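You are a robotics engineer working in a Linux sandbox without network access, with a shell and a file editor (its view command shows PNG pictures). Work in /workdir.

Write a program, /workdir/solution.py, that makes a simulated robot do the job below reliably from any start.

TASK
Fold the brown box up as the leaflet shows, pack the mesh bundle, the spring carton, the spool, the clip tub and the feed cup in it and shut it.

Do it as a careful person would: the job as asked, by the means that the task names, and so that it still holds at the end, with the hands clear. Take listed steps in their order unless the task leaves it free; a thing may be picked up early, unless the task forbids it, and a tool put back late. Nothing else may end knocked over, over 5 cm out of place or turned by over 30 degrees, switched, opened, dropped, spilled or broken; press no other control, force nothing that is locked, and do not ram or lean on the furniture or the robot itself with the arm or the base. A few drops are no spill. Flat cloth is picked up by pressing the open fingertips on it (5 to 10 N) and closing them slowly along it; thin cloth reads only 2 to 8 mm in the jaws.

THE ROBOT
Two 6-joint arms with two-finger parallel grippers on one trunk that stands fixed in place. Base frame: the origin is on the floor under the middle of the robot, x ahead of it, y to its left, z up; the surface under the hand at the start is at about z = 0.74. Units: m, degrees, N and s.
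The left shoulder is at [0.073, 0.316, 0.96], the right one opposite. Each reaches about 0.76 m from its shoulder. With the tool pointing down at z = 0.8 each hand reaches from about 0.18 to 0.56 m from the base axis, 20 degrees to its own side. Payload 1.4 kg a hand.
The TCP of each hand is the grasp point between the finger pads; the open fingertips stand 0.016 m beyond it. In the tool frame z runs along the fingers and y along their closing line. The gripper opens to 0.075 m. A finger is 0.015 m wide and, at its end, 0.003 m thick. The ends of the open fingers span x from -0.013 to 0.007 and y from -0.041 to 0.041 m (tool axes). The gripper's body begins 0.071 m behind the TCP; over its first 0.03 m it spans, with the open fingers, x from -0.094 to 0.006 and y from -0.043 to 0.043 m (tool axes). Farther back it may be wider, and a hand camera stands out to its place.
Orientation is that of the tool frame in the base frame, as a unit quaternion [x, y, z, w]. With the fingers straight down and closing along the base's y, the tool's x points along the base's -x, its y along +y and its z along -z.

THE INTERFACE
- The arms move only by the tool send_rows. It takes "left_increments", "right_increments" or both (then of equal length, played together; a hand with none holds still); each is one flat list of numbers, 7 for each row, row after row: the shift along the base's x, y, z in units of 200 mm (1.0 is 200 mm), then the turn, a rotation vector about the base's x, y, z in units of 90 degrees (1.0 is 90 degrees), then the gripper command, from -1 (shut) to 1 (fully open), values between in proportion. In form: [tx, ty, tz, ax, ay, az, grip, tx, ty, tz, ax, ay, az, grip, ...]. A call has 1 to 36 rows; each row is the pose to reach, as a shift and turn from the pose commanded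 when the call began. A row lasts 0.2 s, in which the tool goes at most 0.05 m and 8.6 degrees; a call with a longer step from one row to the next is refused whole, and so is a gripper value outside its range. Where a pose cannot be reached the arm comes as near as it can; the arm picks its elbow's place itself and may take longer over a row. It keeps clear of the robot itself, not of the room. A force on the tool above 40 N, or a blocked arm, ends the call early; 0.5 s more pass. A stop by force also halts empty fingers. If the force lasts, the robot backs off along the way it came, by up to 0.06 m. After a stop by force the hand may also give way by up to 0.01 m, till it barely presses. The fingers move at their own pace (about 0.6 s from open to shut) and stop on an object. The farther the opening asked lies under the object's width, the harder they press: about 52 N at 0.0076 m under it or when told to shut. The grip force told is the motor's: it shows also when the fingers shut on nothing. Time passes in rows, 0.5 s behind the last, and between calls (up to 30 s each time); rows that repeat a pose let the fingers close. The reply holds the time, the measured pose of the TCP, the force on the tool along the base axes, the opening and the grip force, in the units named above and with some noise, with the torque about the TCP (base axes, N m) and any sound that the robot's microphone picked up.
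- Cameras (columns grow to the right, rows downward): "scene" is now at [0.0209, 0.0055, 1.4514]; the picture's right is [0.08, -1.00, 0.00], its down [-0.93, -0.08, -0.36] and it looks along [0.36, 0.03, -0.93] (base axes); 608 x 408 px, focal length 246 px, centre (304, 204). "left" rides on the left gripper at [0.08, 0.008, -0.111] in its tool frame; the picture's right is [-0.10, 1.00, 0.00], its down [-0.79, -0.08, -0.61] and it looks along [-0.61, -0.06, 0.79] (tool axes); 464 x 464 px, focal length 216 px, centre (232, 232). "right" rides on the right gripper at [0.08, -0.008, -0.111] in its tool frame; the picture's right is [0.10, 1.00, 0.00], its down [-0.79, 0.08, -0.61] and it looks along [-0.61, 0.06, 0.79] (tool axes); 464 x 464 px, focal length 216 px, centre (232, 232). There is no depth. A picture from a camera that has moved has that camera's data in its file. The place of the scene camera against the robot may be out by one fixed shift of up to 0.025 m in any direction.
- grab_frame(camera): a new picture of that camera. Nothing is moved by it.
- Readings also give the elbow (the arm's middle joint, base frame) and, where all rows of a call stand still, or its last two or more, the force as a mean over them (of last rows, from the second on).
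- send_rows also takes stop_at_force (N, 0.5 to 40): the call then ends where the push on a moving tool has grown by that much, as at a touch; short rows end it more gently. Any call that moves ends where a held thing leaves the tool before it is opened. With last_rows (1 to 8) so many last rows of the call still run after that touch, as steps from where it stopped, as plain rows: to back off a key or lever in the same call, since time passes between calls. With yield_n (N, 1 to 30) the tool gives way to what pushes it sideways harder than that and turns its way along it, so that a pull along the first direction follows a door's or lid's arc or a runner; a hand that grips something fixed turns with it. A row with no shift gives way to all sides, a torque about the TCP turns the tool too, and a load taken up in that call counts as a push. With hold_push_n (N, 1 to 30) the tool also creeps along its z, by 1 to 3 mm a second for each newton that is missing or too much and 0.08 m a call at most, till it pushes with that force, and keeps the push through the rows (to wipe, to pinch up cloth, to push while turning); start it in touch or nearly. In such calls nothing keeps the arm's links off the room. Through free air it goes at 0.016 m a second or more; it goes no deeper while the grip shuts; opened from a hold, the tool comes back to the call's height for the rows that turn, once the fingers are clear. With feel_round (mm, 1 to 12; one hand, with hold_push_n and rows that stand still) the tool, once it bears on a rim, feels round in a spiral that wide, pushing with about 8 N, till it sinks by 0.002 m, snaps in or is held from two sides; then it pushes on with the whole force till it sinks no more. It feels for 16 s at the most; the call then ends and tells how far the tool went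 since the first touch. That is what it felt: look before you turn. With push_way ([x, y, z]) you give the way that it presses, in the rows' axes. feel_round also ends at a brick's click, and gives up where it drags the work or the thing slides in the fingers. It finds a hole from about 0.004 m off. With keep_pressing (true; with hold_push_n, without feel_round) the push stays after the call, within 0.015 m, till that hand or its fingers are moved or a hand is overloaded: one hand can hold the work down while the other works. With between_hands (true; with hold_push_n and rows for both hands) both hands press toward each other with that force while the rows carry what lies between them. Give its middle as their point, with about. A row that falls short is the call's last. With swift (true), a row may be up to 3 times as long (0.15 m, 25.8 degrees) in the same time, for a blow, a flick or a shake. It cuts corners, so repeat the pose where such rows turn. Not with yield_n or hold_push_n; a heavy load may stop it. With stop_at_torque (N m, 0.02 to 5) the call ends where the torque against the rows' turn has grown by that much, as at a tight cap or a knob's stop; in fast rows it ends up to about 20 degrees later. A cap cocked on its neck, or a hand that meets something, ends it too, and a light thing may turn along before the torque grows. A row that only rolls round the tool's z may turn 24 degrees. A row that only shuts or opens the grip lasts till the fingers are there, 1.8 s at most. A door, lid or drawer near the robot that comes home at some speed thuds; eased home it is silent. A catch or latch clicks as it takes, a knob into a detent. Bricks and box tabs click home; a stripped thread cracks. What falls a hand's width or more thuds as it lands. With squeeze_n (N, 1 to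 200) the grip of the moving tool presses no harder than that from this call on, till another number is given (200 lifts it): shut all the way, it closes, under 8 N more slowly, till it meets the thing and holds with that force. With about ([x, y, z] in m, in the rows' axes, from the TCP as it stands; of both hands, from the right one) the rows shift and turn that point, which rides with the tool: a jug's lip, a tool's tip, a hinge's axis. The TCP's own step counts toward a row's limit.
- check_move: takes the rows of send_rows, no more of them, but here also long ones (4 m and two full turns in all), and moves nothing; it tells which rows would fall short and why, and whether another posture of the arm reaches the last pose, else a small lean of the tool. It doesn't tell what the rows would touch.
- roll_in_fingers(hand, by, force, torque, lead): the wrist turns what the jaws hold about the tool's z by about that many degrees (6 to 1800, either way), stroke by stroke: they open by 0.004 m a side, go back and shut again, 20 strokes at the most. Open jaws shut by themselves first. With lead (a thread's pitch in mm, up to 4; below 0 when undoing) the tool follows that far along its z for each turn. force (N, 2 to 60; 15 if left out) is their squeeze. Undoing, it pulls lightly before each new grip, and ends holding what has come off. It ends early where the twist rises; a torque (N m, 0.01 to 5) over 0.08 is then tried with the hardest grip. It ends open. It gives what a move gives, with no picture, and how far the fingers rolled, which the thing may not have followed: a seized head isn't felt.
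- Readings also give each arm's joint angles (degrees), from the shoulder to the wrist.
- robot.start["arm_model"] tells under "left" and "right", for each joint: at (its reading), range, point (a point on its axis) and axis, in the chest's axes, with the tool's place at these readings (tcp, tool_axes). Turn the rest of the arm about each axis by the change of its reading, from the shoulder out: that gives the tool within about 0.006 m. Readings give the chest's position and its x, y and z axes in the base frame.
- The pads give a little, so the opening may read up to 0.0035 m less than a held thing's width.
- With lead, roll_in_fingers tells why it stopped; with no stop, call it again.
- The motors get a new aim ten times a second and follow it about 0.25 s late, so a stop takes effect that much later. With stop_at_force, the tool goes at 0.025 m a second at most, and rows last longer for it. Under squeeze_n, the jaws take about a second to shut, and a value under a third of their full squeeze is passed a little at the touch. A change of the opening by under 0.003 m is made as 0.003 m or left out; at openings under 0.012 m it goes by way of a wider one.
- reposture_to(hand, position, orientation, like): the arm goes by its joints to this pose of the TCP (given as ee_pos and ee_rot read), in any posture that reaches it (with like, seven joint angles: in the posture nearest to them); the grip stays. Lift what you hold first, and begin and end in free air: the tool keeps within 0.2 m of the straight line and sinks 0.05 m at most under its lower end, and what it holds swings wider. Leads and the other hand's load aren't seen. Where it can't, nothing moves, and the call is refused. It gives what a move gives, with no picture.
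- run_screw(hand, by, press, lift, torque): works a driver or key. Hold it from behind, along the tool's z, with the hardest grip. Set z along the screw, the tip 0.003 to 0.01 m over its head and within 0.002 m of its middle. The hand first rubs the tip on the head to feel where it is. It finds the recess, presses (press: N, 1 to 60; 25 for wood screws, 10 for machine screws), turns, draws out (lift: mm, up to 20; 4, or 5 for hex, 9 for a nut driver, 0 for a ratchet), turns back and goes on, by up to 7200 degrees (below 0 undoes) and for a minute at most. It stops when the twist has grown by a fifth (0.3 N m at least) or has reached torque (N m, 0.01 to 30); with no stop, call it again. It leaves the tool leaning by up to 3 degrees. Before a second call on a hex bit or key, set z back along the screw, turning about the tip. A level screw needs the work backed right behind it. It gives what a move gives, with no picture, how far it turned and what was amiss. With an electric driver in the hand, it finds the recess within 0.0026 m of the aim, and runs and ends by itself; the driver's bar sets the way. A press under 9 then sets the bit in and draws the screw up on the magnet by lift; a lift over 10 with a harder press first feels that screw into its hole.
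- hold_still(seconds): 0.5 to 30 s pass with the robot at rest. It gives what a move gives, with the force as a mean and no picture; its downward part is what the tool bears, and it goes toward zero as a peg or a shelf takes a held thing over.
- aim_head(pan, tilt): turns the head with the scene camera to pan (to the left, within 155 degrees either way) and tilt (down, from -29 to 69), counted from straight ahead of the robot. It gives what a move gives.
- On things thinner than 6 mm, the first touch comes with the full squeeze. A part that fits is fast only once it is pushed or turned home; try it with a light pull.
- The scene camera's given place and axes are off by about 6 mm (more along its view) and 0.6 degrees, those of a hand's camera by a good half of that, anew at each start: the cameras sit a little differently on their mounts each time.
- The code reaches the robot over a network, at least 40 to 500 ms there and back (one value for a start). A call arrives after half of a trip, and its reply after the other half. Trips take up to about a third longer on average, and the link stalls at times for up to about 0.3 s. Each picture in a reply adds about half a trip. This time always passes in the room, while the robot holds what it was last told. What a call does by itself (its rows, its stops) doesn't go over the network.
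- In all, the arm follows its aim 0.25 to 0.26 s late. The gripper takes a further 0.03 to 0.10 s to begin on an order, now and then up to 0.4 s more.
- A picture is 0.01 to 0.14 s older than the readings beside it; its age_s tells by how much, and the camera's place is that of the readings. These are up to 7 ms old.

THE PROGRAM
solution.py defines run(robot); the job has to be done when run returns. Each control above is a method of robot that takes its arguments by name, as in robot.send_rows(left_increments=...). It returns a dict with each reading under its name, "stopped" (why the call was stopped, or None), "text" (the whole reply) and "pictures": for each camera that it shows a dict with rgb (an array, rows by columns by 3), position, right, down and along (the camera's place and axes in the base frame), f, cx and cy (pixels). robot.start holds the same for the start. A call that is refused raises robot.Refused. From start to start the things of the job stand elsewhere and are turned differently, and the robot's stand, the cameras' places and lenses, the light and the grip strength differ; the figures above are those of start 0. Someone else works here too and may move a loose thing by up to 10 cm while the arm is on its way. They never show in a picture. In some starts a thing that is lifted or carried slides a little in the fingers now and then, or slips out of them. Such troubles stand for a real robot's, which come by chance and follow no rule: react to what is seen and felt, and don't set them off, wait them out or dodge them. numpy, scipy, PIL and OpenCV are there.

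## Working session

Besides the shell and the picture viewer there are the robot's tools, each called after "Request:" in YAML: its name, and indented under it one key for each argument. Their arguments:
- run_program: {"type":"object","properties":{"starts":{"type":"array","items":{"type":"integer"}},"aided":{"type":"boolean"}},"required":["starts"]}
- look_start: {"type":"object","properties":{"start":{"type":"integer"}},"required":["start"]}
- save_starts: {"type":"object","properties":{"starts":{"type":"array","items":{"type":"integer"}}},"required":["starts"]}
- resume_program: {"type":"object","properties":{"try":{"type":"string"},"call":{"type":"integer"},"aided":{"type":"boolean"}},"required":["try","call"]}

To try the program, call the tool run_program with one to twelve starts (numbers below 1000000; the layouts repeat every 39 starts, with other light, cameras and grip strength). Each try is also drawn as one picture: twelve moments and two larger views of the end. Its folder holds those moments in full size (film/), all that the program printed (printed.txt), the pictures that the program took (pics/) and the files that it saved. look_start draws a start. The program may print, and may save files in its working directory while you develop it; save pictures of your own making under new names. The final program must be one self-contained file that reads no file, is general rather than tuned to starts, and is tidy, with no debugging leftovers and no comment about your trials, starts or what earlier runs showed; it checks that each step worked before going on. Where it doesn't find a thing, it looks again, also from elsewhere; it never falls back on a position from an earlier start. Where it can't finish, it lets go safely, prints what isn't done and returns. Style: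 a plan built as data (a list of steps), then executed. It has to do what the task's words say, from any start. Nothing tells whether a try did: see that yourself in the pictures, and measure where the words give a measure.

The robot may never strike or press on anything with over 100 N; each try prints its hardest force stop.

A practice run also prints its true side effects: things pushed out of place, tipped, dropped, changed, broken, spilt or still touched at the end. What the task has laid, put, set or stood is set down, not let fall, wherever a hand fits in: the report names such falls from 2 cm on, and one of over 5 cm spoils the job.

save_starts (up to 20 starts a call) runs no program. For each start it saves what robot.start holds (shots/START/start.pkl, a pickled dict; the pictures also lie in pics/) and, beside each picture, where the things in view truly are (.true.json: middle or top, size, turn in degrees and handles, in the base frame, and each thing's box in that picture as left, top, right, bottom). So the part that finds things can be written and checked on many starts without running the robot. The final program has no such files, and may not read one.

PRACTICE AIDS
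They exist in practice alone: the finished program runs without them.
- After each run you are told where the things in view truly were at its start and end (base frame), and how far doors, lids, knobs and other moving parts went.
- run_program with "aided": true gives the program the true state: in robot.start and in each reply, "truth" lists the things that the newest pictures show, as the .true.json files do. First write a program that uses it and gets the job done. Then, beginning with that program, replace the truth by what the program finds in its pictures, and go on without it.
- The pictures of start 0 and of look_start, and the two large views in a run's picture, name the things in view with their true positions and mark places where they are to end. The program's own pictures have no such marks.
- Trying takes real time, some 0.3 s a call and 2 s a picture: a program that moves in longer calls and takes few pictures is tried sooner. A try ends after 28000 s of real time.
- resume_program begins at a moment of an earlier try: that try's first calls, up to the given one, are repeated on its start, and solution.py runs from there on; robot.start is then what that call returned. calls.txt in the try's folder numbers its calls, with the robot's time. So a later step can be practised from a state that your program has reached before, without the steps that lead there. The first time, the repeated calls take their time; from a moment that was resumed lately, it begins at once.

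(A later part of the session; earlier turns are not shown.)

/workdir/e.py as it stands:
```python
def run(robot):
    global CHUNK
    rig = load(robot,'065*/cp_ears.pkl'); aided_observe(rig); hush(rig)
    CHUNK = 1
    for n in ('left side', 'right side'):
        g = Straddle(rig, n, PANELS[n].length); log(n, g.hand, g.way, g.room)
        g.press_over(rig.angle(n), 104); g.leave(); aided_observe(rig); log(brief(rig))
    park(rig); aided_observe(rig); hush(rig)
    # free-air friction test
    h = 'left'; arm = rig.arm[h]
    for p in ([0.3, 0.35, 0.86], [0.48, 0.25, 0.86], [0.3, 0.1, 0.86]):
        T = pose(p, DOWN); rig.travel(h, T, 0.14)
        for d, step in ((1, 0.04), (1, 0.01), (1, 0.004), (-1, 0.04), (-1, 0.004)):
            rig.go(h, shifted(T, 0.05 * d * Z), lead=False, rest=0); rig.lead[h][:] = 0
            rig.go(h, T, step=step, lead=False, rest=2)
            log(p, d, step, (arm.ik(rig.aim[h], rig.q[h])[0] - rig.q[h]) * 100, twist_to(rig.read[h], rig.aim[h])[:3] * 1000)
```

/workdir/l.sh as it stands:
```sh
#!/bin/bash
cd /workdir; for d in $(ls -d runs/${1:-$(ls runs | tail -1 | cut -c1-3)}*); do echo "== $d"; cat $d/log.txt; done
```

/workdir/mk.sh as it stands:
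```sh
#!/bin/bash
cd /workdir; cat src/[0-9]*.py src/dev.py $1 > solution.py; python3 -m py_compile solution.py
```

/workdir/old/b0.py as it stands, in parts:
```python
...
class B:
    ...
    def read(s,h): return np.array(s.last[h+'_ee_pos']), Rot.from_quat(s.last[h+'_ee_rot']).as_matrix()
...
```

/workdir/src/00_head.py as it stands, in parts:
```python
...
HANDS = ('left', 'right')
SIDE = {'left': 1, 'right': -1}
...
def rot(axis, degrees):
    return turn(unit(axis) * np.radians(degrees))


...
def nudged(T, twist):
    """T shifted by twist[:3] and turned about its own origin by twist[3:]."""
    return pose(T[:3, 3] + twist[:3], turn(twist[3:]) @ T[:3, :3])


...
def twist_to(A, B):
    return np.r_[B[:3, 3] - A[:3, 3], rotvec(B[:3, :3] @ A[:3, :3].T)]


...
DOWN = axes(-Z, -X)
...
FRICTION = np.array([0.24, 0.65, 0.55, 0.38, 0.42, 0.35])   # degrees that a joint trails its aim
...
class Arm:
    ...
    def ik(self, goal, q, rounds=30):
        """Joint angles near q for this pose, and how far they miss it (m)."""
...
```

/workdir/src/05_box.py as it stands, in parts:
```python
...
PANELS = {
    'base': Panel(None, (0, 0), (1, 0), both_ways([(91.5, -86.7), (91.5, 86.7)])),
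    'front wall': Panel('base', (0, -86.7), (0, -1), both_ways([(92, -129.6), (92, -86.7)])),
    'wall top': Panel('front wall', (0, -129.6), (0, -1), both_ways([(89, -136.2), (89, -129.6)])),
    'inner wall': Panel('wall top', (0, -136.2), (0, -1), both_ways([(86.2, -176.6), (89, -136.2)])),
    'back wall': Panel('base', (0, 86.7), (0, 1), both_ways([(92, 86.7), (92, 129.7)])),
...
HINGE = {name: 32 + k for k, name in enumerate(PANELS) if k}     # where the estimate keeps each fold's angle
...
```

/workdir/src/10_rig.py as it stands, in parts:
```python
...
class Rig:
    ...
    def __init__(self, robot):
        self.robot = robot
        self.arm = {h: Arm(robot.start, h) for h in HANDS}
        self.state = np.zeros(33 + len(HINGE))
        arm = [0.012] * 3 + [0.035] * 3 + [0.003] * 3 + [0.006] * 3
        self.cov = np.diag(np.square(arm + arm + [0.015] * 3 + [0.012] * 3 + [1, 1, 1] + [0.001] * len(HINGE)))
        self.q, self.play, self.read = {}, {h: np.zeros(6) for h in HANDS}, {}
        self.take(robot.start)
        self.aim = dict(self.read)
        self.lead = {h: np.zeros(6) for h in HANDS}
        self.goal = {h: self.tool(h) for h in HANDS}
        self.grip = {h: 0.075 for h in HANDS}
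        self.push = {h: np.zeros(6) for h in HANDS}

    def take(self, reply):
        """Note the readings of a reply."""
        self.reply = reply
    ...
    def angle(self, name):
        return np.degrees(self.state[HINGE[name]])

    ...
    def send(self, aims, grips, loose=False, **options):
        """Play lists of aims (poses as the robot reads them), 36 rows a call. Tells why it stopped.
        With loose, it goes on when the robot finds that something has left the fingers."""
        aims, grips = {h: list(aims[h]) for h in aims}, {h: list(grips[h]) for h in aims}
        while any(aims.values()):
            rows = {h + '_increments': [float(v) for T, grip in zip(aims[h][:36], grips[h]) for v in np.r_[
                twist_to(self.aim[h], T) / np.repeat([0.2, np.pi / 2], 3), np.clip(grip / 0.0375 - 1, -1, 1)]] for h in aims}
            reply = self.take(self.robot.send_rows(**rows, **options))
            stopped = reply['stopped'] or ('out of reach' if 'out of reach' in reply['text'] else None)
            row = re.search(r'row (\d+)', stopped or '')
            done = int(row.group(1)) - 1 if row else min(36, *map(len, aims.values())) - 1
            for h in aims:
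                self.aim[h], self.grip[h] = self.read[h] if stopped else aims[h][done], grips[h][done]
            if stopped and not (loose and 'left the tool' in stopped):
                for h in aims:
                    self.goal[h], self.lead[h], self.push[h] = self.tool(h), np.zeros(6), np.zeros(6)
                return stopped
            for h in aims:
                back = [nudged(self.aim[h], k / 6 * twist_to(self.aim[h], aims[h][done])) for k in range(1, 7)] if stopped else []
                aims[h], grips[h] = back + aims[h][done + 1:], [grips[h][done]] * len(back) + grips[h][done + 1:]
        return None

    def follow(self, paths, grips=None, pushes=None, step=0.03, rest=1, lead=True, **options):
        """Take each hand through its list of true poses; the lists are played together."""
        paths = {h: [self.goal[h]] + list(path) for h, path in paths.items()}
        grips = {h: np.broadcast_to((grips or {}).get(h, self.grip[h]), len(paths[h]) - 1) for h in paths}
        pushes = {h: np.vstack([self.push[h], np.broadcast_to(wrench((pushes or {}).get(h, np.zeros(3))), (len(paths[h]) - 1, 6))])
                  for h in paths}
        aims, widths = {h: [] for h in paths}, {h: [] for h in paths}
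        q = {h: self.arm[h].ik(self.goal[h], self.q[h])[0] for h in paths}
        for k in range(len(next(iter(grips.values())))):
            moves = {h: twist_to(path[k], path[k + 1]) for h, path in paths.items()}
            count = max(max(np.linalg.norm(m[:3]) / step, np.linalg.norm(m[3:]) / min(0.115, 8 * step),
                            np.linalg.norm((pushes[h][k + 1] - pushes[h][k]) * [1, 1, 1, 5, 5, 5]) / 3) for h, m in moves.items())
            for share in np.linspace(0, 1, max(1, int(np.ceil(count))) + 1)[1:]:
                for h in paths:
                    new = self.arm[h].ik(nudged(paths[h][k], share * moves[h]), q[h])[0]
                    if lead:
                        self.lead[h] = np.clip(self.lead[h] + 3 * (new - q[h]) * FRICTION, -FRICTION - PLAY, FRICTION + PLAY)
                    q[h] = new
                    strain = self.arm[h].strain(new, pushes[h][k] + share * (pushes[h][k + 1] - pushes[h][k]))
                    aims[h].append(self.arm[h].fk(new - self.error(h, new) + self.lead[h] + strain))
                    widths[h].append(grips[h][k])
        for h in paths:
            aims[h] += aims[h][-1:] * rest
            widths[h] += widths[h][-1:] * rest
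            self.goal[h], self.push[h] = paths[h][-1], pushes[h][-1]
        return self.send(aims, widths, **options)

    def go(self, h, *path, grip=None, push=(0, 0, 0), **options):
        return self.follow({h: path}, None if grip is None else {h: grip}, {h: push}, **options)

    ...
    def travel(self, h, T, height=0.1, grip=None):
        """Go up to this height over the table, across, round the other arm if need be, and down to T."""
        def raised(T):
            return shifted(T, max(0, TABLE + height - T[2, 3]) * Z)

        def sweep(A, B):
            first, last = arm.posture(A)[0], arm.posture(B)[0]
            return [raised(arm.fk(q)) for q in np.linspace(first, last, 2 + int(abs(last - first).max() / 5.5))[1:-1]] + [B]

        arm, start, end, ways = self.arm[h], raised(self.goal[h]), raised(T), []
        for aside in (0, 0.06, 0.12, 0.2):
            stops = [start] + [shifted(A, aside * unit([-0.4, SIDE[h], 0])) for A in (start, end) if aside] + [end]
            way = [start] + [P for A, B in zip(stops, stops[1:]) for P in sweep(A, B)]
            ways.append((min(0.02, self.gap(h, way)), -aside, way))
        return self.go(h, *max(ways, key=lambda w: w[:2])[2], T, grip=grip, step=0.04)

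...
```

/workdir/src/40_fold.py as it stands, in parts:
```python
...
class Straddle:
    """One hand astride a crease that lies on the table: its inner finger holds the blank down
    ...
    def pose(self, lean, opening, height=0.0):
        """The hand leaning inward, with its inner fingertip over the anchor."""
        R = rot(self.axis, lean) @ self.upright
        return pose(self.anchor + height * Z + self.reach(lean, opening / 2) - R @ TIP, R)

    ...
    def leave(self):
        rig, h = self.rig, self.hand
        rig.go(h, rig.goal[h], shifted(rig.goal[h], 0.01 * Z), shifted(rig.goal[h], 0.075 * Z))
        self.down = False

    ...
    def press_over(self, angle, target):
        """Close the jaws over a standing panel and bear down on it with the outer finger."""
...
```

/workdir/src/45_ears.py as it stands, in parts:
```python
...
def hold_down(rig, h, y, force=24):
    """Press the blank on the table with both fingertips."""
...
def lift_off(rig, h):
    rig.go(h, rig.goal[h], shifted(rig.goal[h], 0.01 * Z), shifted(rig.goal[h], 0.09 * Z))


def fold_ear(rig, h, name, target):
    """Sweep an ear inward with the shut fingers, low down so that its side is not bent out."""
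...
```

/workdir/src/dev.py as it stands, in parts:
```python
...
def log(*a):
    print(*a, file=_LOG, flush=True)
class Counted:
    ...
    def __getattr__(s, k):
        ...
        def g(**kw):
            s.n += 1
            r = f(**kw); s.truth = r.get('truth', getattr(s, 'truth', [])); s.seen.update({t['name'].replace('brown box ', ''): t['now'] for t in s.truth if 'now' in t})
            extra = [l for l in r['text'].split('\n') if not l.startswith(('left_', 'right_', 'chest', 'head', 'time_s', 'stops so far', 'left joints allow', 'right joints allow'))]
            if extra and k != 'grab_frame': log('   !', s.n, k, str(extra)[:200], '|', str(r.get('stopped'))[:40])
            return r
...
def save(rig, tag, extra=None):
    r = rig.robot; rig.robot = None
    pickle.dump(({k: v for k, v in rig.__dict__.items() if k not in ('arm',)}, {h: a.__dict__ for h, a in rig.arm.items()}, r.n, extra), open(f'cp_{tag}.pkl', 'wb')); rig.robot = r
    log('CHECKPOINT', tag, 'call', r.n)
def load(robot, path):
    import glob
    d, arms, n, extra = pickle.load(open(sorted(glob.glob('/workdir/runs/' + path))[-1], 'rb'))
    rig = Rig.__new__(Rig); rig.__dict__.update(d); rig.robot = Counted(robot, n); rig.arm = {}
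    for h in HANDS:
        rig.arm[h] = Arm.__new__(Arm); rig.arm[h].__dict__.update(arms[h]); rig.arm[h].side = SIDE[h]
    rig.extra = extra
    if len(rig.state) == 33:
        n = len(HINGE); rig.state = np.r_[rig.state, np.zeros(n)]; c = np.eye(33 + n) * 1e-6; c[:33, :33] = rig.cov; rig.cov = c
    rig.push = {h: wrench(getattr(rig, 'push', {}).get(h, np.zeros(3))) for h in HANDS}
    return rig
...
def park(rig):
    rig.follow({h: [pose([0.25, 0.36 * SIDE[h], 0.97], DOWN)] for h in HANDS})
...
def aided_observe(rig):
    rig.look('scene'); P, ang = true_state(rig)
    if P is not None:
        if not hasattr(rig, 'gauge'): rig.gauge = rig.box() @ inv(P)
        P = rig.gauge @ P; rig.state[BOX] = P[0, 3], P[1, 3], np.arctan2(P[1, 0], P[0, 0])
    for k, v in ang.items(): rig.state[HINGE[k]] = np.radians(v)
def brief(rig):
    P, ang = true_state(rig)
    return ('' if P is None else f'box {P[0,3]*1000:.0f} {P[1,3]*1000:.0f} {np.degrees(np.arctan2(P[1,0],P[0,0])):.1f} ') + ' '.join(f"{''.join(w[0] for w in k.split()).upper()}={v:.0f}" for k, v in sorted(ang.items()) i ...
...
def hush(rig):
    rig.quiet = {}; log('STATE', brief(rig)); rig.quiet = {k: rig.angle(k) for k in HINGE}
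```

Request:
resume_program:
  try: "065_start25"
  call: 286
  aided: true

```text
start 25: the program crashed; ended at 521 s after 8 calls; force stops 1, the hardest at 41 N; side effects: spares is still touched; spares left side is still touched; picture: runs/066_start25/film.png
truly, at the start (base frame, m): brown box middle [0.378, 0.141, 0.741], turned -178.0 degrees; mesh bundle middle [0.301, 0.398, 0.75], turned -98.0 degrees; brown box inside top [0.379, 0.139, 0.743], turned -178.0 degrees; spring carton middle [0.365, -0.343, 0.753], turned -99.0 degrees; spool middle [0.402, 0.428, 0.752], turned 62.0 degrees; clip tub middle [0.54, 0.387, 0.754], turned -44.0 degrees; feed cup middle [0.518, -0.258, 0.755], turned 28.0 degrees; brown box wall top middle [0.375, 0.274, 0.741], turned to -0.0 degrees (shut 90.0, open 0.0); brown box inner wall middle [0.374, 0.299, 0.741], turned to 0.0 degrees (shut 90.0, open 0.0); brown box front wall middle [0.376, 0.249, 0.741], turned to -0.0 degrees (shut 90.0, open 0.0); brown box right front ear middle [0.263, 0.248, 0.741], turned to -0.0 degrees (shut 90.0, open 0.0); brown box right side middle [0.265, 0.138, 0.741], turned to 0.0 degrees (shut 90.0, open 0.0); brown box left front ear middle [0.488, 0.254, 0.741], turned to -0.0 degrees (shut 90.0, open 0.0); brown box left side middle [0.492, 0.144, 0.741], turned to 0.0 degrees (shut 90.0, open 0.0); brown box lid flap middle [0.387, -0.169, 0.741], turned to 0.0 degrees (shut 90.0, open 0.0); brown box back wall middle [0.381, 0.033, 0.741], turned to -0.0 degrees (shut 90.0, open 0.0)
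truly, at the end (base frame, m): brown box middle [0.398, 0.143, 0.741], turned -180.0 degrees; mesh bundle middle [0.301, 0.398, 0.75], turned -98.0 degrees; brown box inside top [0.398, 0.141, 0.743], turned -180.0 degrees; spring carton middle [0.365, -0.343, 0.753], turned -99.0 degrees; spool middle [0.402, 0.428, 0.752], turned 62.0 degrees; clip tub middle [0.54, 0.387, 0.754], turned -44.0 degrees; feed cup middle [0.518, -0.258, 0.755], turned 28.0 degrees; brown box left side middle [0.494, 0.143, 0.763], turned to 78.4 degrees (shut 90.0, open 0.0); brown box left front ear middle [0.468, 0.234, 0.768], turned to 73.8 degrees (shut 90.0, open 0.0); brown box left back ear middle [0.497, 0.036, 0.762], turned to -6.3 degrees (shut 90.0, open 0.0); brown box back wall middle [0.399, 0.034, 0.741], turned to 0.1 degrees (shut 90.0, open 0.0); brown box front wall middle [0.397, 0.251, 0.742], turned to 0.0 degrees (shut 90.0, open 0.0); brown box wall top middle [0.397, 0.276, 0.742], turned to 0.2 degrees (shut 90.0, open 0.0); brown box right side middle [0.297, 0.142, 0.761], turned to 63.9 degrees (shut 90.0, open 0.0); brown box right front ear middle [0.32, 0.233, 0.772], turned to 72.9 degrees (shut 90.0, open 0.0); brown box inner wall middle [0.397, 0.3, 0.742], turned to -0.0 degrees (shut 90.0, open 0.0)
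truly, parts that move: brown box wall top turns from 90 (shut) to 0 (open) degrees: -0 at the start, -0.1 to 0.2 on the way, 0.2 at the end; brown box inner wall turns from 90 (shut) to 0 (open) degrees: 0 at the start, 0 to 0 on the way, -0 at the end; brown box front wall turns from 90 (shut) to 0 (open) degrees: -0 at the start, -0.1 to 0.4 on the way, 0 at the end; brown box right front ear turns from 90 (shut) to 0 (open) degrees: -0 at the start, -0.5 to 139.2 on the way, 72.9 at the end; brown box right side turns from 90 (shut) to 0 (open) degrees: 0 at the start, 0 to 79.7 on the way, 63.9 at the end; brown box left front ear turns from 90 (shut) to 0 (open) degrees: -0 at the start, -9.3 to 140.5 on the way, 73.8 at the end; brown box left side turns from 90 (shut) to 0 (open) degrees: 0 at the start, 0 to 137.8 on the way, 78.4 at the end; brown box lid flap turns from 90 (shut) to 0 (open) degrees: 0 at the start, 0 to 89.7 on the way, 89.6 at the end
Traceback (most recent call last):
  File "solution.py", line 1021, in run
    g.press_over(rig.angle(n), 104); g.leave(); aided_observe(rig); log(brief(rig))
    ~~~~~~~~~~~~^^^^^^^^^^^^^^^^^^^
  File "solution.py", line 742, in press_over
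    self.play(steps)
    ~~~~~~~~~^^^^^^^
  File "solution.py", line 664, in play
    if not quiet: trace(self.rig, self.hand, np.round(np.multiply(part[-1], [1, 1000, 1000, 100])))
                                                      ~~~~~~~~~~~^^^^^^^^^^^^^^^^^^^^^^^^^^^^^^^^
ValueError: operands could not be broadcast together with shapes (5,) (4,)
```

```bash
cd /workdir; ./l.sh | sed 's/g 0.0 4[0-9.]* //; s/box [0-9]* [0-9]* //' | cut -c1-170
```

```text
== runs/066_start25
STATE -179.8 LFE=74 LF=90 RFE=73 RLW=75 RS=64
left side left -1 34.07788931215853
```

```bash
cd /workdir; sed -i 's/np.multiply(part\[-1\], \[1, 1000, 1000, 100\])/np.multiply(part[-1][:4], [1, 1000, 1000, 100])/' src/40_fold.py; ./mk.sh e.py
```

```text
(no output)
```

Request:
resume_program:
  try: "065_start25"
  call: 286
  aided: true

```text
start 25: the program ran to its end; ended at 622 s after 71 calls; force stops 0; side effects: none; picture: runs/067_start25/film.png
truly, at the start (base frame, m): brown box middle [0.378, 0.141, 0.741], turned -178.0 degrees; mesh bundle middle [0.301, 0.398, 0.75], turned -98.0 degrees; brown box inside top [0.379, 0.139, 0.743], turned -178.0 degrees; spring carton middle [0.365, -0.343, 0.753], turned -99.0 degrees; spool middle [0.402, 0.428, 0.752], turned 62.0 degrees; clip tub middle [0.54, 0.387, 0.754], turned -44.0 degrees; feed cup middle [0.518, -0.258, 0.755], turned 28.0 degrees; brown box wall top middle [0.375, 0.274, 0.741], turned to -0.0 degrees (shut 90.0, open 0.0); brown box inner wall middle [0.374, 0.299, 0.741], turned to 0.0 degrees (shut 90.0, open 0.0); brown box front wall middle [0.376, 0.249, 0.741], turned to -0.0 degrees (shut 90.0, open 0.0); brown box right front ear middle [0.263, 0.248, 0.741],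 turned to -0.0 degrees (shut 90.0, open 0.0); brown box right side middle [0.265, 0.138, 0.741], turned to 0.0 degrees (shut 90.0, open 0.0); brown box left front ear middle [0.488, 0.254, 0.741], turned to -0.0 degrees (shut 90.0, open 0.0); brown box left side middle [0.492, 0.144, 0.741], turned to 0.0 degrees (shut 90.0, open 0.0); brown box lid flap middle [0.387, -0.169, 0.741], turned to 0.0 degrees (shut 90.0, open 0.0); brown box back wall middle [0.381, 0.033, 0.741], turned to -0.0 degrees (shut 90.0, open 0.0)
truly, at the end (base frame, m): brown box middle [0.394, 0.143, 0.741], turned -179.0 degrees; mesh bundle middle [0.301, 0.398, 0.75], turned -98.0 degrees; brown box inside top [0.394, 0.141, 0.743], turned -179.0 degrees; spring carton middle [0.365, -0.343, 0.753], turned -99.0 degrees; spool middle [0.402, 0.428, 0.752], turned 62.0 degrees; feed cup middle [0.518, -0.258, 0.755], turned 28.0 degrees; brown box right side middle [0.297, 0.142, 0.762], turned to 73.5 degrees (shut 90.0, open 0.0); brown box right back ear middle [0.298, 0.034, 0.762], turned to -0.4 degrees (shut 90.0, open 0.0); brown box right front ear middle [0.321, 0.233, 0.769], turned to 72.7 degrees (shut 90.0, open 0.0); brown box back wall middle [0.395, 0.034, 0.742], turned to 0.1 degrees (shut 90.0, open 0.0); brown box right lid wing middle [0.305, -0.073, 0.757], turned to 74.8 degrees (shut 90.0, open 0.0); brown box front wall middle [0.393, 0.251, 0.742], turned to 0.0 degrees (shut 90.0, open 0.0); brown box left side middle [0.489, 0.143, 0.763], turned to 80.8 degrees (shut 90.0, open 0.0); brown box wall top middle [0.393, 0.276, 0.742], turned to 0.3 degrees (shut 90.0, open 0.0); brown box lid middle [0.396, -0.069, 0.742], turned to -0.1 degrees (shut 90.0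, open 0.0); brown box left back ear middle [0.493, 0.036, 0.762], turned to -6.3 degrees (shut 90.0, open 0.0)
truly, parts that move: brown box wall top turns from 90 (shut) to 0 (open) degrees: -0 at the start, -0 to 0.3 on the way, 0.3 at the end; brown box inner wall turns from 90 (shut) to 0 (open) degrees: 0 at the start, 0 to 0 on the way, -0 at the end; brown box front wall turns from 90 (shut) to 0 (open) degrees: -0 at the start, -0.1 to 0.2 on the way, 0 at the end; brown box right front ear turns from 90 (shut) to 0 (open) degrees: -0 at the start, -0 to 72.9 on the way, 72.7 at the end; brown box right side turns from 90 (shut) to 0 (open) degrees: 0 at the start, 0 to 92.3 on the way, 73.5 at the end; brown box left front ear turns from 90 (shut) to 0 (open) degrees: -0 at the start, -0 to 73.8 on the way, 73.7 at the end; brown box left side turns from 90 (shut) to 0 (open) degrees: 0 at the start, 0 to 92.3 on the way, 80.8 at the end; brown box lid flap turns from 90 (shut) to 0 (open) degrees: 0 at the start, 0 to 89.6 on the way, 89.5 at the end
```

```bash
cd /workdir; ./l.sh | sed 's/g 0.0 4[0-9.]* //; s/box [0-9]* [0-9]* //' | cut -c1-170
```

```text
== runs/067_start25
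STATE -179.8 LFE=74 LF=90 RFE=73 RLW=75 RS=64
left side left -1 34.07788931215853
  [ 5. 68.  1. 10.] l [-102.2    3.     6.2] [-35.9   2.9   0.3] g 66.6 0.0 roll 5.1 F [-3  0 21] -179.6 LS=78
  [11. 66.  1. 10.] l [-100.3    2.8   13. ] [-35.2   2.7   0.6] g 66.2 0.2 roll 10.8 F [-1  1 23] -179.6 LS=83
  [16. 63.  1. 10.] l [-94.    2.2  17.7] [-34.3   2.4   0.7] g 62.1 0.0 roll 16.0 F [-1  0 22] -179.6 LS=92
  [22. 60.  1. 10.] l [-91.8   0.8  22. ] [-35.2   1.3  -0.3] g 60.8 8.4 roll 21.5 F [-5  0 22] -179.8 LS=92
-179.8 LS=81
right side left 1 7.034522285955234
  [ 5. 66.  1. 10.] l [45.6  3.3  1.8] [110.6   2.6   7.6] g 65.3 0.2 roll -5.1 F [ 3  1 27] -179.4 LS=81 RS=70
  [10. 64.  1. 10.] l [45.2  3.6  1.9] [106.    3.   13.3] g 61.8 0.1 roll -10.7 F [ 2  0 24] -179.4 LS=81 RS=80
  [16. 62.  1. 10.] l [44.5  3.8  1.7] [103.3   3.2  19.2] g 61.4 0.0 roll -16.6 F [ 3  0 24] -179.4 LS=81 RS=85
  [21. 59.  1. 10.] l [44.   4.1  1.6] [98.1  3.7 22.9] g 58.2 0.0 roll -21.5 F [ 2  0 25] -179.4 LS=81 RS=92
  [27. 56.  1. 10.] l [46.7  3.7  1.2] [97.3  3.3 27.6] g 57.0 8.1 roll -27.6 F [ 4  0 23] -179.4 LS=81 RS=92
-179.4 LS=81 RS=74
STATE -179.4 LBE=-6 LFE=74 LS=81 LF=90 RFE=73 RLW=75 RS=74
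[0.3, 0.35, 0.86] 1 0.04 [ 102.9  175.4 -262.6  237.   107.6  114.1] [ 3.8 -1.3  3.4]
[0.3, 0.35, 0.86] 1 0.01 [  95.9  171.7 -271.   237.9  105.5  118.6] [ 4.3 -1.   3.8]
[0.3, 0.35, 0.86] 1 0.004 [  95.1  164.9 -268.3  242.2  105.5  117.8] [ 4.1 -1.   4. ]
[0.3, 0.35, 0.86] -1 0.04 [  90.8   70.4 -372.9  335.6  108.9  114.9] [ 8.5  0.2 11.4]
[0.3, 0.35, 0.86] -1 0.004 [  97.5   61.4 -356.9  317.3  106.7  110.2] [ 8.5 -0.1 11.1]
[0.48, 0.25, 0.86] 1 0.04 [  33.9  307.2 -598.4  465.3  113.6   21.4] [4.5 0.3 3.6]
[0.48, 0.25, 0.86] 1 0.01 [  37.3  351.6 -587.5  445.5  121.4   24.3] [ 4.   0.3 -0. ]
[0.48, 0.25, 0.86] 1 0.004 [  37.1  357.4 -593.1  445.5  121.4   24. ] [ 4.2  0.3 -0.2]
[0.48, 0.25, 0.86] -1 0.04 [  34.5  226.6 -751.   573.   127.1   23.6] [ 9.3  0.2 15.3]
[0.48, 0.25, 0.86] -1 0.004 [  27.9  183.  -694.1  524.5  119.5   17.5] [ 9.3  0.5 15.9]
[0.3, 0.1, 0.86] 1 0.04 [ -54.2  223.6 -365.8  345.6   41.4  -55. ] [5.6 1.5 3.1]
[0.3, 0.1, 0.86] 1 0.01 [ -51.1  224.2 -346.9  342.2   43.9  -52. ] [4.7 2.  2.4]
[0.3, 0.1, 0.86] 1 0.004 [ -47.2  236.4 -376.8  359.9   44.   -48.1] [5.3 1.3 2.9]
[0.3, 0.1, 0.86] -1 0.04 [ -43.8  101.4 -435.8  429.8   48.8  -43.9] [ 7.9 -0.6 11.9]
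[0.3, 0.1, 0.86] -1 0.004 [ -49.3  108.  -463.2  434.7   46.3  -49.3] [ 9.2 -1.2 12.5]
```

```bash
cd /workdir
cat > e.py <<'EOF'
def run(robot):
    rig = load(robot,'065*/cp_ears.pkl')
    for h in HANDS:
      arm = rig.arm[h]; s = SIDE[h]
      for p in ([0.3, 0.35, 0.86], [0.48, 0.25, 0.86], [0.3, 0.1, 0.9]):
        T = pose(np.multiply(p, [1, s, 1]), rot(X, 15) @ DOWN); rig.travel(h, T, 0.16)
        if p[1] == 0.35:
            t = rig.reply['time_s']
            r = rig.take(rig.robot.reposture_to(hand=h, position=list(rig.aim[h][:3, 3]), orientation=list(Rotation.from_matrix(rig.aim[h][:3, :3]).as_quat()), like=rig.reply[h + '_joint angles']))
            log(r['text'][:1500] if h == 'left' else '', r['time_s'] - t)
        o = []
        for d in (1, -1):
            rig.go(h, nudged(T, d * np.array([0.02, 0.03, 0.04, 0.1, 0.1, 0.1])), lead=False, rest=0); rig.lead[h][:] = 0
            rig.go(h, T, step=0.01, lead=False, rest=2)
            o.append(np.r_[(arm.ik(rig.aim[h], rig.q[h])[0] - rig.q[h]) * 100, twist_to(rig.read[h], rig.aim[h])[:3] * 1000])
        log(h, p, np.round(np.mean(o, 0)), np.round(abs(o[0] - o[1]) / 2))
      park(rig)
EOF
./mk.sh e.py
```

```text
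(no output)
```

Request:
resume_program:
  try: "065_start25"
  call: 286
  aided: true

```text
start 25: the program crashed; ended at 520 s after 8 calls; force stops 0; side effects: none; picture: runs/068_start25/film.png
truly, at the start (base frame, m): brown box middle [0.378, 0.141, 0.741], turned -178.0 degrees; mesh bundle middle [0.301, 0.398, 0.75], turned -98.0 degrees; brown box inside top [0.379, 0.139, 0.743], turned -178.0 degrees; spring carton middle [0.365, -0.343, 0.753], turned -99.0 degrees; spool middle [0.402, 0.428, 0.752], turned 62.0 degrees; clip tub middle [0.54, 0.387, 0.754], turned -44.0 degrees; feed cup middle [0.518, -0.258, 0.755], turned 28.0 degrees; brown box wall top middle [0.375, 0.274, 0.741], turned to -0.0 degrees (shut 90.0, open 0.0); brown box inner wall middle [0.374, 0.299, 0.741], turned to 0.0 degrees (shut 90.0, open 0.0); brown box front wall middle [0.376, 0.249, 0.741], turned to -0.0 degrees (shut 90.0, open 0.0); brown box right front ear middle [0.263, 0.248, 0.741], turned to -0.0 degrees (shut 90.0, open 0.0); brown box right side middle [0.265, 0.138, 0.741], turned to 0.0 degrees (shut 90.0, open 0.0); brown box left front ear middle [0.488, 0.254, 0.741], turned to -0.0 degrees (shut 90.0, open 0.0); brown box left side middle [0.492, 0.144, 0.741], turned to 0.0 degrees (shut 90.0, open 0.0); brown box lid flap middle [0.387, -0.169, 0.741], turned to 0.0 degrees (shut 90.0, open 0.0); brown box back wall middle [0.381, 0.033, 0.741], turned to -0.0 degrees (shut 90.0, open 0.0)
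truly, at the end (base frame, m): brown box middle [0.398, 0.143, 0.742], turned -180.0 degrees; mesh bundle middle [0.301, 0.398, 0.75], turned -98.0 degrees; brown box inside top [0.398, 0.141, 0.743], turned -180.0 degrees; spring carton middle [0.365, -0.343, 0.753], turned -99.0 degrees; spool middle [0.402, 0.428, 0.752], turned 62.0 degrees; clip tub middle [0.54, 0.387, 0.754], turned -44.0 degrees; feed cup middle [0.518, -0.258, 0.755], turned 28.0 degrees; brown box left front ear middle [0.47, 0.234, 0.77], turned to 73.8 degrees (shut 90.0, open 0.0); brown box front wall middle [0.397, 0.251, 0.742], turned to -0.1 degrees (shut 90.0, open 0.0); brown box wall top middle [0.397, 0.276, 0.742], turned to 0.2 degrees (shut 90.0, open 0.0); brown box left side middle [0.495, 0.143, 0.762], turned to 73.5 degrees (shut 90.0, open 0.0); brown box inner wall middle [0.396, 0.3, 0.742], turned to -0.0 degrees (shut 90.0, open 0.0); brown box right front ear middle [0.319, 0.233, 0.772], turned to 72.9 degrees (shut 90.0, open 0.0); brown box right side middle [0.297, 0.142, 0.761], turned to 63.9 degrees (shut 90.0, open 0.0); brown box left back ear middle [0.499, 0.036, 0.761], turned to -6.3 degrees (shut 90.0, open 0.0); brown box back wall middle [0.399, 0.034, 0.742], turned to -0.1 degrees (shut 90.0, open 0.0)
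truly, parts that move: brown box wall top turns from 90 (shut) to 0 (open) degrees: -0 at the start, -0 to 0.2 on the way, 0.2 at the end; brown box inner wall turns from 90 (shut) to 0 (open) degrees: 0 at the start, 0 to 0 on the way, -0 at the end; brown box front wall turns from 90 (shut) to 0 (open) degrees: -0 at the start, -0.1 to -0 on the way, -0.1 at the end; brown box right front ear turns from 90 (shut) to 0 (open) degrees: -0 at the start, -0 to 72.9 on the way, 72.9 at the end; brown box right side turns from 90 (shut) to 0 (open) degrees: 0 at the start, 0 to 63.9 on the way, 63.9 at the end; brown box left front ear turns from 90 (shut) to 0 (open) degrees: -0 at the start, -0 to 73.8 on the way, 73.8 at the end; brown box left side turns from 90 (shut) to 0 (open) degrees: 0 at the start, 0 to 73.5 on the way, 73.5 at the end; brown box lid flap turns from 90 (shut) to 0 (open) degrees: 0 at the start, 0 to 89.6 on the way, 89.6 at the end
Traceback (most recent call last):
  File "solution.py", line 1027, in run
    rig.go(h, nudged(T, d * np.array([0.02, 0.03, 0.04, 0.1, 0.1, 0.1])), lead=False, rest=0); rig.lead[h][:] = 0
    ~~~~~~^^^^^^^^^^^^^^^^^^^^^^^^^^^^^^^^^^^^^^^^^^^^^^^^^^^^^^^^^^^^^^^^^^^^^^^^^^^^^^^^^^^
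  File "solution.py", line 399, in go
    return self.follow({h: path}, None if grip is None else {h: grip}, {h: push}, **options)
           ~~~~~~~~~~~^^^^^^^^^^^^^^^^^^^^^^^^^^^^^^^^^^^^^^^^^^^^^^^^^^^^^^^^^^^^^^^^^^^^^^
  File "solution.py", line 396, in follow
    return self.send(aims, widths, **options)
           ~~~~~~~~~^^^^^^^^^^^^^^^^^^^^^^^^^
  File "solution.py", line 356, in send
    reply = self.take(self.robot.send_rows(**rows, **options))
                      ~~~~~~~~~~~~~~~~~~~~^^^^^^^^^^^^^^^^^^^
  File "solution.py", line 939, in g
    r = f(**kw); s.truth = r.get('truth', getattr(s, 'truth', [])); s.seen.update({t['name'].replace('brown box ', ''): t['now'] for t in s.truth if 'now' in t})
Refused: row 2 steps farther than a row can; nothing moved
```

```bash
cd /workdir; ./l.sh | cut -c1-250
```

```text
== runs/068_start25
time_s: 509.4
left_ee_pos: [0.2896, 0.3504, 0.855]
left_ee_rot: [-0.015, 0.992, 0.127, -0.02]
left_ft_force: [-3.4, 1.0, -1.4]
left_ft_torque: [-0.1, -0.06, -0.04]
left_grip_width: 0.0
left_grasp_force: 41.6
left_joint angles: [-2.1, 10.4, 0.0, 124.7, 46.8, 104.6, -0.1]
left_elbow: [0.1279, 0.3019, 1.2201]
right_ee_pos: [0.2521, -0.353, 0.9667]
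right_ee_rot: [-0.003, 1.0, 0.011, 0.005]
right_ft_force: [0.4, 1.4, -2.0]
right_ft_torque: [-0.04, -0.02, 0.01]
right_grip_width: 0.0746
right_grasp_force: 0.1
right_joint angles: [-13.6, -6.8, 0.0, 113.9, 72.6, 88.6, -13.9]
right_elbow: [0.049, -0.2971, 1.222]
chest position: [0.0, 0.0001, 0.96]
chest axes: [[1.0, 0.0, 0.0], [0.0, 1.0, 0.0], [0.0, 0.0, 1.0]]
head pan, tilt: [8.7, 58.4]
stops so far: 2, the hardest at 41 N 0.7999999999999545
left [0.3, 0.35, 0.86] [-11.  11. -36.  17.  -4.  -7.   1.   0.   1.] [27. 34. 39. 37. 41. 19.  0.  2.  0.]
```

```bash
cd /workdir; cat > /tmp/ed.py <<'EOF'
s=open('/workdir/src/10_rig.py').read()
s=s.replace('''        self.push = {h: np.zeros(6) for h in HANDS}

''','''        self.push = {h: np.zeros(6) for h in HANDS}
        self.adrift = set(HANDS)

''',1)
s=s.replace('''        aims, grips = {h: list(aims[h]) for h in aims}, {h: list(grips[h]) for h in aims}
        while any(aims.values()):
''','''        aims, grips = {h: list(aims[h]) for h in aims}, {h: list(grips[h]) for h in aims}
        while any(aims.values()):
            self.fill_in(aims, grips)
''')
s=s.replace('''            if stopped and not (loose and 'left the tool' in stopped):
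''','''            self.adrift |= set(aims) if stopped else set()
            if stopped and not (loose and 'left the tool' in stopped):
''')
s=s.replace('''    def follow(self''','''    def fill_in(self, aims, grips):
        """Put rows between aims that lie farther apart than a row can go."""
        k = 0
        while k < len(next(iter(aims.values()))):
            before = {h: aims[h][k - 1] if k else self.aim[h] for h in aims}
            moves = {h: twist_to(before[h], aims[h][k]) for h in aims}
            if any(np.linalg.norm(m[:3]) > 0.047 or np.linalg.norm(m[3:]) > 0.138 for m in moves.values()):
                for h in aims:
                    aims[h].insert(k, nudged(before[h], moves[h] / 2))
                    grips[h].insert(k, grips[h][k])
            else:
                k += 1

    def anchor_aim(self, h):
        """After a stop the robot's aim is not known exactly: set it anew. The hand must be in free air."""
        if h in self.adrift:
            try:
                self.take(self.robot.reposture_to(hand=h, position=list(self.aim[h][:3, 3]), like=self.reply[h + '_joint angles'],
                                                  orientation=list(Rotation.from_matrix(self.aim[h][:3, :3]).as_quat())))
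                self.adrift.discard(h)
            except self.robot.Refused:
                pass

    def follow(self''')
s=s.replace('''        for aside in (0, 0.06, 0.12, 0.2):
''','''        if h in self.adrift:
            self.go(h, start, rest=0)
            self.anchor_aim(h)
        for aside in (0, 0.06, 0.12, 0.2):
''')
open('/workdir/src/10_rig.py','w').write(s)
s=open('/workdir/src/dev.py').read()
s=s.replace("    rig.extra = extra\n","    rig.extra = extra; rig.adrift = getattr(rig, 'adrift', set(HANDS)); rig.robot.seen = {k: rig.angle(k) for k in HINGE if len(rig.state) > 33}\n")
s=s.replace("'left joints allow',","'left joints allow', 'you aimed',")
open('/workdir/src/dev.py','w').write(s)
EOF
python3 /tmp/ed.py
cat > e.py <<'EOF'
def run(robot):
    global CHUNK
    rig = load(robot,'041*/cp_leftside.pkl'); rig.robot.seen['left side'] = 70; aided_observe(rig); hush(rig)
    CHUNK = 6
    for n in ('left side', 'right side'):
        g = Straddle(rig, n, PANELS[n].length); log(n, g.hand, g.way, g.room)
        g.press_over(rig.angle(n), 153); g.leave(); aided_observe(rig); log(brief(rig))
    park(rig); aided_observe(rig)
    hold_down(rig, 'right', 0.19); aided_observe(rig)
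    save(rig, 'over'); hush(rig)
    for n in ('left front ear', 'right front ear'):
        fold_ear(rig, 'left', n, 152); aided_observe(rig); log(brief(rig))
    lift_off(rig, 'right'); park(rig); aided_observe(rig)
    save(rig, 'ears'); hush(rig)
EOF
./mk.sh e.py
```

```text
(no output)
```

Request:
resume_program:
  try: "041_start25"
  call: 207
  aided: true

```text
start 25: the program ran to its end; ended at 485 s after 67 calls; force stops 0; side effects: none; picture: runs/069_start25/film.png
truly, at the start (base frame, m): brown box middle [0.378, 0.141, 0.741], turned -178.0 degrees; mesh bundle middle [0.301, 0.398, 0.75], turned -98.0 degrees; brown box inside top [0.379, 0.139, 0.743], turned -178.0 degrees; spring carton middle [0.365, -0.343, 0.753], turned -99.0 degrees; spool middle [0.402, 0.428, 0.752], turned 62.0 degrees; clip tub middle [0.54, 0.387, 0.754], turned -44.0 degrees; feed cup middle [0.518, -0.258, 0.755], turned 28.0 degrees; brown box wall top middle [0.375, 0.274, 0.741], turned to -0.0 degrees (shut 90.0, open 0.0); brown box inner wall middle [0.374, 0.299, 0.741], turned to 0.0 degrees (shut 90.0, open 0.0); brown box front wall middle [0.376, 0.249, 0.741], turned to -0.0 degrees (shut 90.0, open 0.0); brown box right front ear middle [0.263, 0.248, 0.741], turned to -0.0 degrees (shut 90.0, open 0.0); brown box right side middle [0.265, 0.138, 0.741], turned to 0.0 degrees (shut 90.0, open 0.0); brown box left front ear middle [0.488, 0.254, 0.741], turned to -0.0 degrees (shut 90.0, open 0.0); brown box left side middle [0.492, 0.144, 0.741], turned to 0.0 degrees (shut 90.0, open 0.0); brown box lid flap middle [0.387, -0.169, 0.741], turned to 0.0 degrees (shut 90.0, open 0.0); brown box back wall middle [0.381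, 0.033, 0.741], turned to -0.0 degrees (shut 90.0, open 0.0)
truly, at the end (base frame, m): brown box middle [0.386, 0.139, 0.742], turned -178.0 degrees; mesh bundle middle [0.301, 0.398, 0.75], turned -98.0 degrees; brown box inside top [0.386, 0.137, 0.743], turned -178.0 degrees; spring carton middle [0.365, -0.343, 0.753], turned -99.0 degrees; spool middle [0.402, 0.428, 0.752], turned 62.0 degrees; clip tub middle [0.54, 0.387, 0.754], turned -44.0 degrees; feed cup middle [0.518, -0.258, 0.755], turned 28.0 degrees; brown box right front ear middle [0.312, 0.225, 0.769], turned to 78.3 degrees (shut 90.0, open 0.0); brown box inner wall middle [0.381, 0.296, 0.742], turned to -0.0 degrees (shut 90.0, open 0.0); brown box wall top middle [0.382, 0.272, 0.742], turned to -0.1 degrees (shut 90.0, open 0.0); brown box front wall middle [0.383, 0.247, 0.742], turned to 0.4 degrees (shut 90.0, open 0.0); brown box right side middle [0.289, 0.136, 0.762], turned to 74.9 degrees (shut 90.0, open 0.0); brown box left front ear middle [0.459, 0.231, 0.772], turned to 77.0 degrees (shut 90.0, open 0.0); brown box lid flap middle [0.396, -0.154, 0.759], turned to 89.6 degrees (shut 90.0, open 0.0); brown box right lid wing middle [0.302, -0.078, 0.757], turned to 74.8 degrees (shut 90.0, open 0.0); brown box lid middle [0.394, -0.072, 0.741], turned to 0.1 degrees (shut 90.0, open 0.0)
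truly, parts that move: brown box wall top turns from 90 (shut) to 0 (open) degrees: -0 at the start, -0.1 to -0 on the way, -0.1 at the end; brown box inner wall turns from 90 (shut) to 0 (open) degrees: 0 at the start, 0 to 0 on the way, -0 at the end; brown box front wall turns from 90 (shut) to 0 (open) degrees: -0 at the start, -0 to 0.4 on the way, 0.4 at the end; brown box right front ear turns from 90 (shut) to 0 (open) degrees: -0 at the start, -27.5 to 149.6 on the way, 78.3 at the end; brown box right side turns from 90 (shut) to 0 (open) degrees: 0 at the start, 0 to 146.3 on the way, 74.9 at the end; brown box left front ear turns from 90 (shut) to 0 (open) degrees: -0 at the start, -0 to 146.1 on the way, 77 at the end; brown box left side turns from 90 (shut) to 0 (open) degrees: 0 at the start, 0 to 113.5 on the way, 66.8 at the end; brown box lid flap turns from 90 (shut) to 0 (open) degrees: 0 at the start, 0 to 89.7 on the way, 89.6 at the end
```

```bash
cd /workdir; cat > l.sh <<'EOF'
#!/bin/bash
cd /workdir; for d in $(ls -d runs/${1:-$(ls runs | tail -1 | cut -c1-3)}*); do echo "== $d"; cat $d/log.txt | sed -E 's/(\[[^]]*\]) \1 g 0.0 [0-9.]+/\1/; s/ +/ /g; s/\[ /[/g; s/; the commanded pose is now the measured one//; s/\| stopped.*//' | cut -c1-200; done; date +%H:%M
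EOF
./l.sh
```

```text
== runs/069_start25
STATE box 399 141 -179.9 LS=70 LF=90 RLW=75 RS=73
left side left -1 33.718290833855434
 [33. 52. 1. 10.] l [-77.3 0.7 27.3] [-34.5 0.6 -0.2] g 50.9 0.0 roll 32.8 F [-2 1 18] box 401 141 -179.6 LS=111
 ! 218 send_rows ['stopped in row 8 (left hand): the arm was blocked (hand on something outside)'] 
 [36. 33. 2. -27.] l [-83.8 1.6 29.3] [-60.4 1.4 10.3] g 30.1 1.4 roll 39.1 F [-2 0 4] box 392 140 -178.2 LS=114
box 389 140 -178.2 LS=75
right side left 1 8.895419700924009
 [35. 51. 1. 10.] l [36.5 0.4 0.8] [77.3 0.1 29.6] g 49.9 0.0 roll -35.2 F [3 0 20] box 386 139 -178.1 LS=75 RS=117
 [35. 34. 2. -27.] l [38. 0.7 -0.3] [64.3 0.2 18.4] g 32.3 0.3 roll -35.3 F [-3 2 25] box 386 139 -178.0 LS=75 RBE=-12 RFE=-12 RS=140
 [30. 27. 2. -35.] l [43. -0.3 0.3] [65.2 -0.2 14.2] g 26.2 4.0 roll -32.0 F [-3 1 24] box 386 139 -178.0 LS=75 RBE=-28 RFE=-28 RS=146
box 386 139 -178.2 LS=75 RBE=-7 RFE=-7 RS=82
 rooms [10. 10. 10. 10. 9.2 10. -22.8]
CHECKPOINT over call 241
STATE box 386 139 -178.1 LS=75 LF=90 RBE=-7 RFE=-7 RLW=75 RS=82
 rooms [10. -6.3 10. -33.7 10. -61.9 4.4]
 miss [2. -2. 3.] f [0.3 -0.5 1.1] l [-97.4 -117.5 4.9] roll 11.3 F [-7 1 -2] box 386 139 -178.2 LFE=9
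 miss [4. 1. -1.] f [0.7 -0.3 0.9] l [-89.5 -120.4 8.7] roll 11.3 F [-7 0 -2] box 386 139 -178.2 LFE=13
 miss [2. 1. -1.] f [0.9 0. 0.5] l [-79.3 -117.7 8.9] roll 10.2 F [-8 0 -2] box 386 139 -178.2 LFE=25
 miss [-1. 1. 1.] f [0.8 0.2 0.8] l [-68.1 -112.4 7.1] roll 9.6 F [-6 -1 -1] box 386 139 -178.2 LFE=46
 miss [-2. 2. 1.] f [0.6 0.5 0.8] l [-60.9 -106.2 7.3] roll 7.4 F [-5 -1 -1] box 386 139 -178.2 LFE=61
 miss [-1. 3. 0.] f [0.4 1.3 0.4] l [-57.2 -99. 7.7] roll 4.7 F [-5 -1 -2] box 386 139 -178.1 LFE=74 LS=78
 miss [-2. -3. 1.] f [0.3 0.5 1. ] l [-54.1 -83.6 7.3] roll 1.4 F [-6 -2 -1] box 386 139 -178.1 LFE=97
 miss [-3. -2. 0.] f [-0. 0.1 1. ] l [-54. -75.4 7.9] roll -1.5 F [-1 -2 0] box 386 139 -178.1 LFE=108 LS=73
 miss [-2. -0. 1.] f [-0.2 0.1 1. ] l [-57.5 -68.1 7.4] roll -4.4 F [-5 -1 -3] box 386 139 -178.1 LFE=120 LS=73
 miss [-2. 0. 1.] f [-0.4 0.1 1.1] l [-62.9 -60.5 7.2] roll -7.3 F [-2 -1 -1] box 386 139 -178.1 LFE=133 LS=70
 miss [-2. 1. 1.] f [-0.6 0.2 1.1] l [-69.7 -55. 7.1] roll -9.6 F [2 -2 -1] box 386 139 -178.1 LFE=146 LS=67
 miss [-1. 0. 1.] f [-0.7 0.3 1.1] l [-70.2 -54.6 7.4] roll -9.7 F [-3 -1 -1] box 386 139 -178.1 LFE=146 LS=67
box 386 139 -178.2 LFE=77 LS=67
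 rooms [10. -7.6 10. -37.2 10. -61.7 10. ]
 miss [-7. -0. 3.] f [0.6 -1. 4.6] l [106.6 -118.5 4.6] roll -10.8 F [3 2 2] box 386 139 -178.2 LFE=77 LS=67
 miss [1. -1. -2.] f [-0.4 -0.2 1. ] l [88.9 -118.7 10. ] roll -12.4 F [5 1 2] box 386 139 -178.2 LFE=77 LS=67 RFE=15
 miss [-2. 1. 0.] f [-0.9 0.2 0.2] l [82.7 -117.9 7.6] roll -11.0 F [4 1 1] box 386 139 -178.2 LFE=77 LS=67 RFE=22
 miss [-1. 1. 1.] f [-0.7 0.1 1. ] l [72.8 -113.5 7. ] roll -9.7 F [4 1 0] box 386 139 -178.2 LFE=77 LS=67 RFE=41
 miss [3. 1. -0.] f [-0.5 0.4 1. ] l [61.6 -107.4 8.2] roll -8.1 F [5 0 2] box 386 139 -178.2 LFE=77 LS=67 RFE=61
 miss [4. 1. -1.] f [-0.2 0.8 0.6] l [55.6 -99.1 8.7] roll -5.4 F [3 -2 2] box 386 139 -178.2 LFE=77 LS=67 RFE=75 RS=84
 miss [4. -0. -1.] f [0.1 0.9 0.1] l [53.2 -87.8 9.3] roll -2.2 F [3 -1 1] box 386 139 -178.2 LFE=77 LS=67 RFE=92
 miss [1. -1. -0.] f [0.2 0.6 0.3] l [56. -77.6 8.2] roll 1.2 F [3 -2 1] box 386 139 -178.2 LFE=77 LS=67 RFE=107 RS=80
 miss [1. -1. 0.] f [0.3 0.2 0.9] l [58.9 -67.9 7.8] roll 4.7 F [0 -2 0] box 386 139 -178.2 LFE=77 LS=67 RFE=122 RS=79
 miss [1. 1. -1.] f [0.4 0.6 0.1] l [63.7 -61.2 8.7] roll 7.4 F [2 -3 1] box 386 139 -178.2 LFE=77 LS=67 RFE=134 RS=76
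 miss [1. -0. 0.] f [0.5 0.5 0.3] l [70.7 -53.6 7.8] roll 9.3 F [4 -2 1] box 386 139 -178.2 LFE=77 LS=67 RFE=149 RS=75
 miss [1. -1. 0.] f [0.5 0.3 0.7] l [71.3 -53.3 7.7] roll 9.6 F [1 -2 1] box 386 139 -178.2 LFE=77 LS=67 RFE=150 RS=75
box 386 139 -178.2 LFE=77 LS=67 RFE=78 RS=75
CHECKPOINT ears call 274
STATE box 386 139 -178.2 LFE=77 LS=67 LF=90 RBE=-7 RFE=78 RLW=75 RS=75
18:10
```

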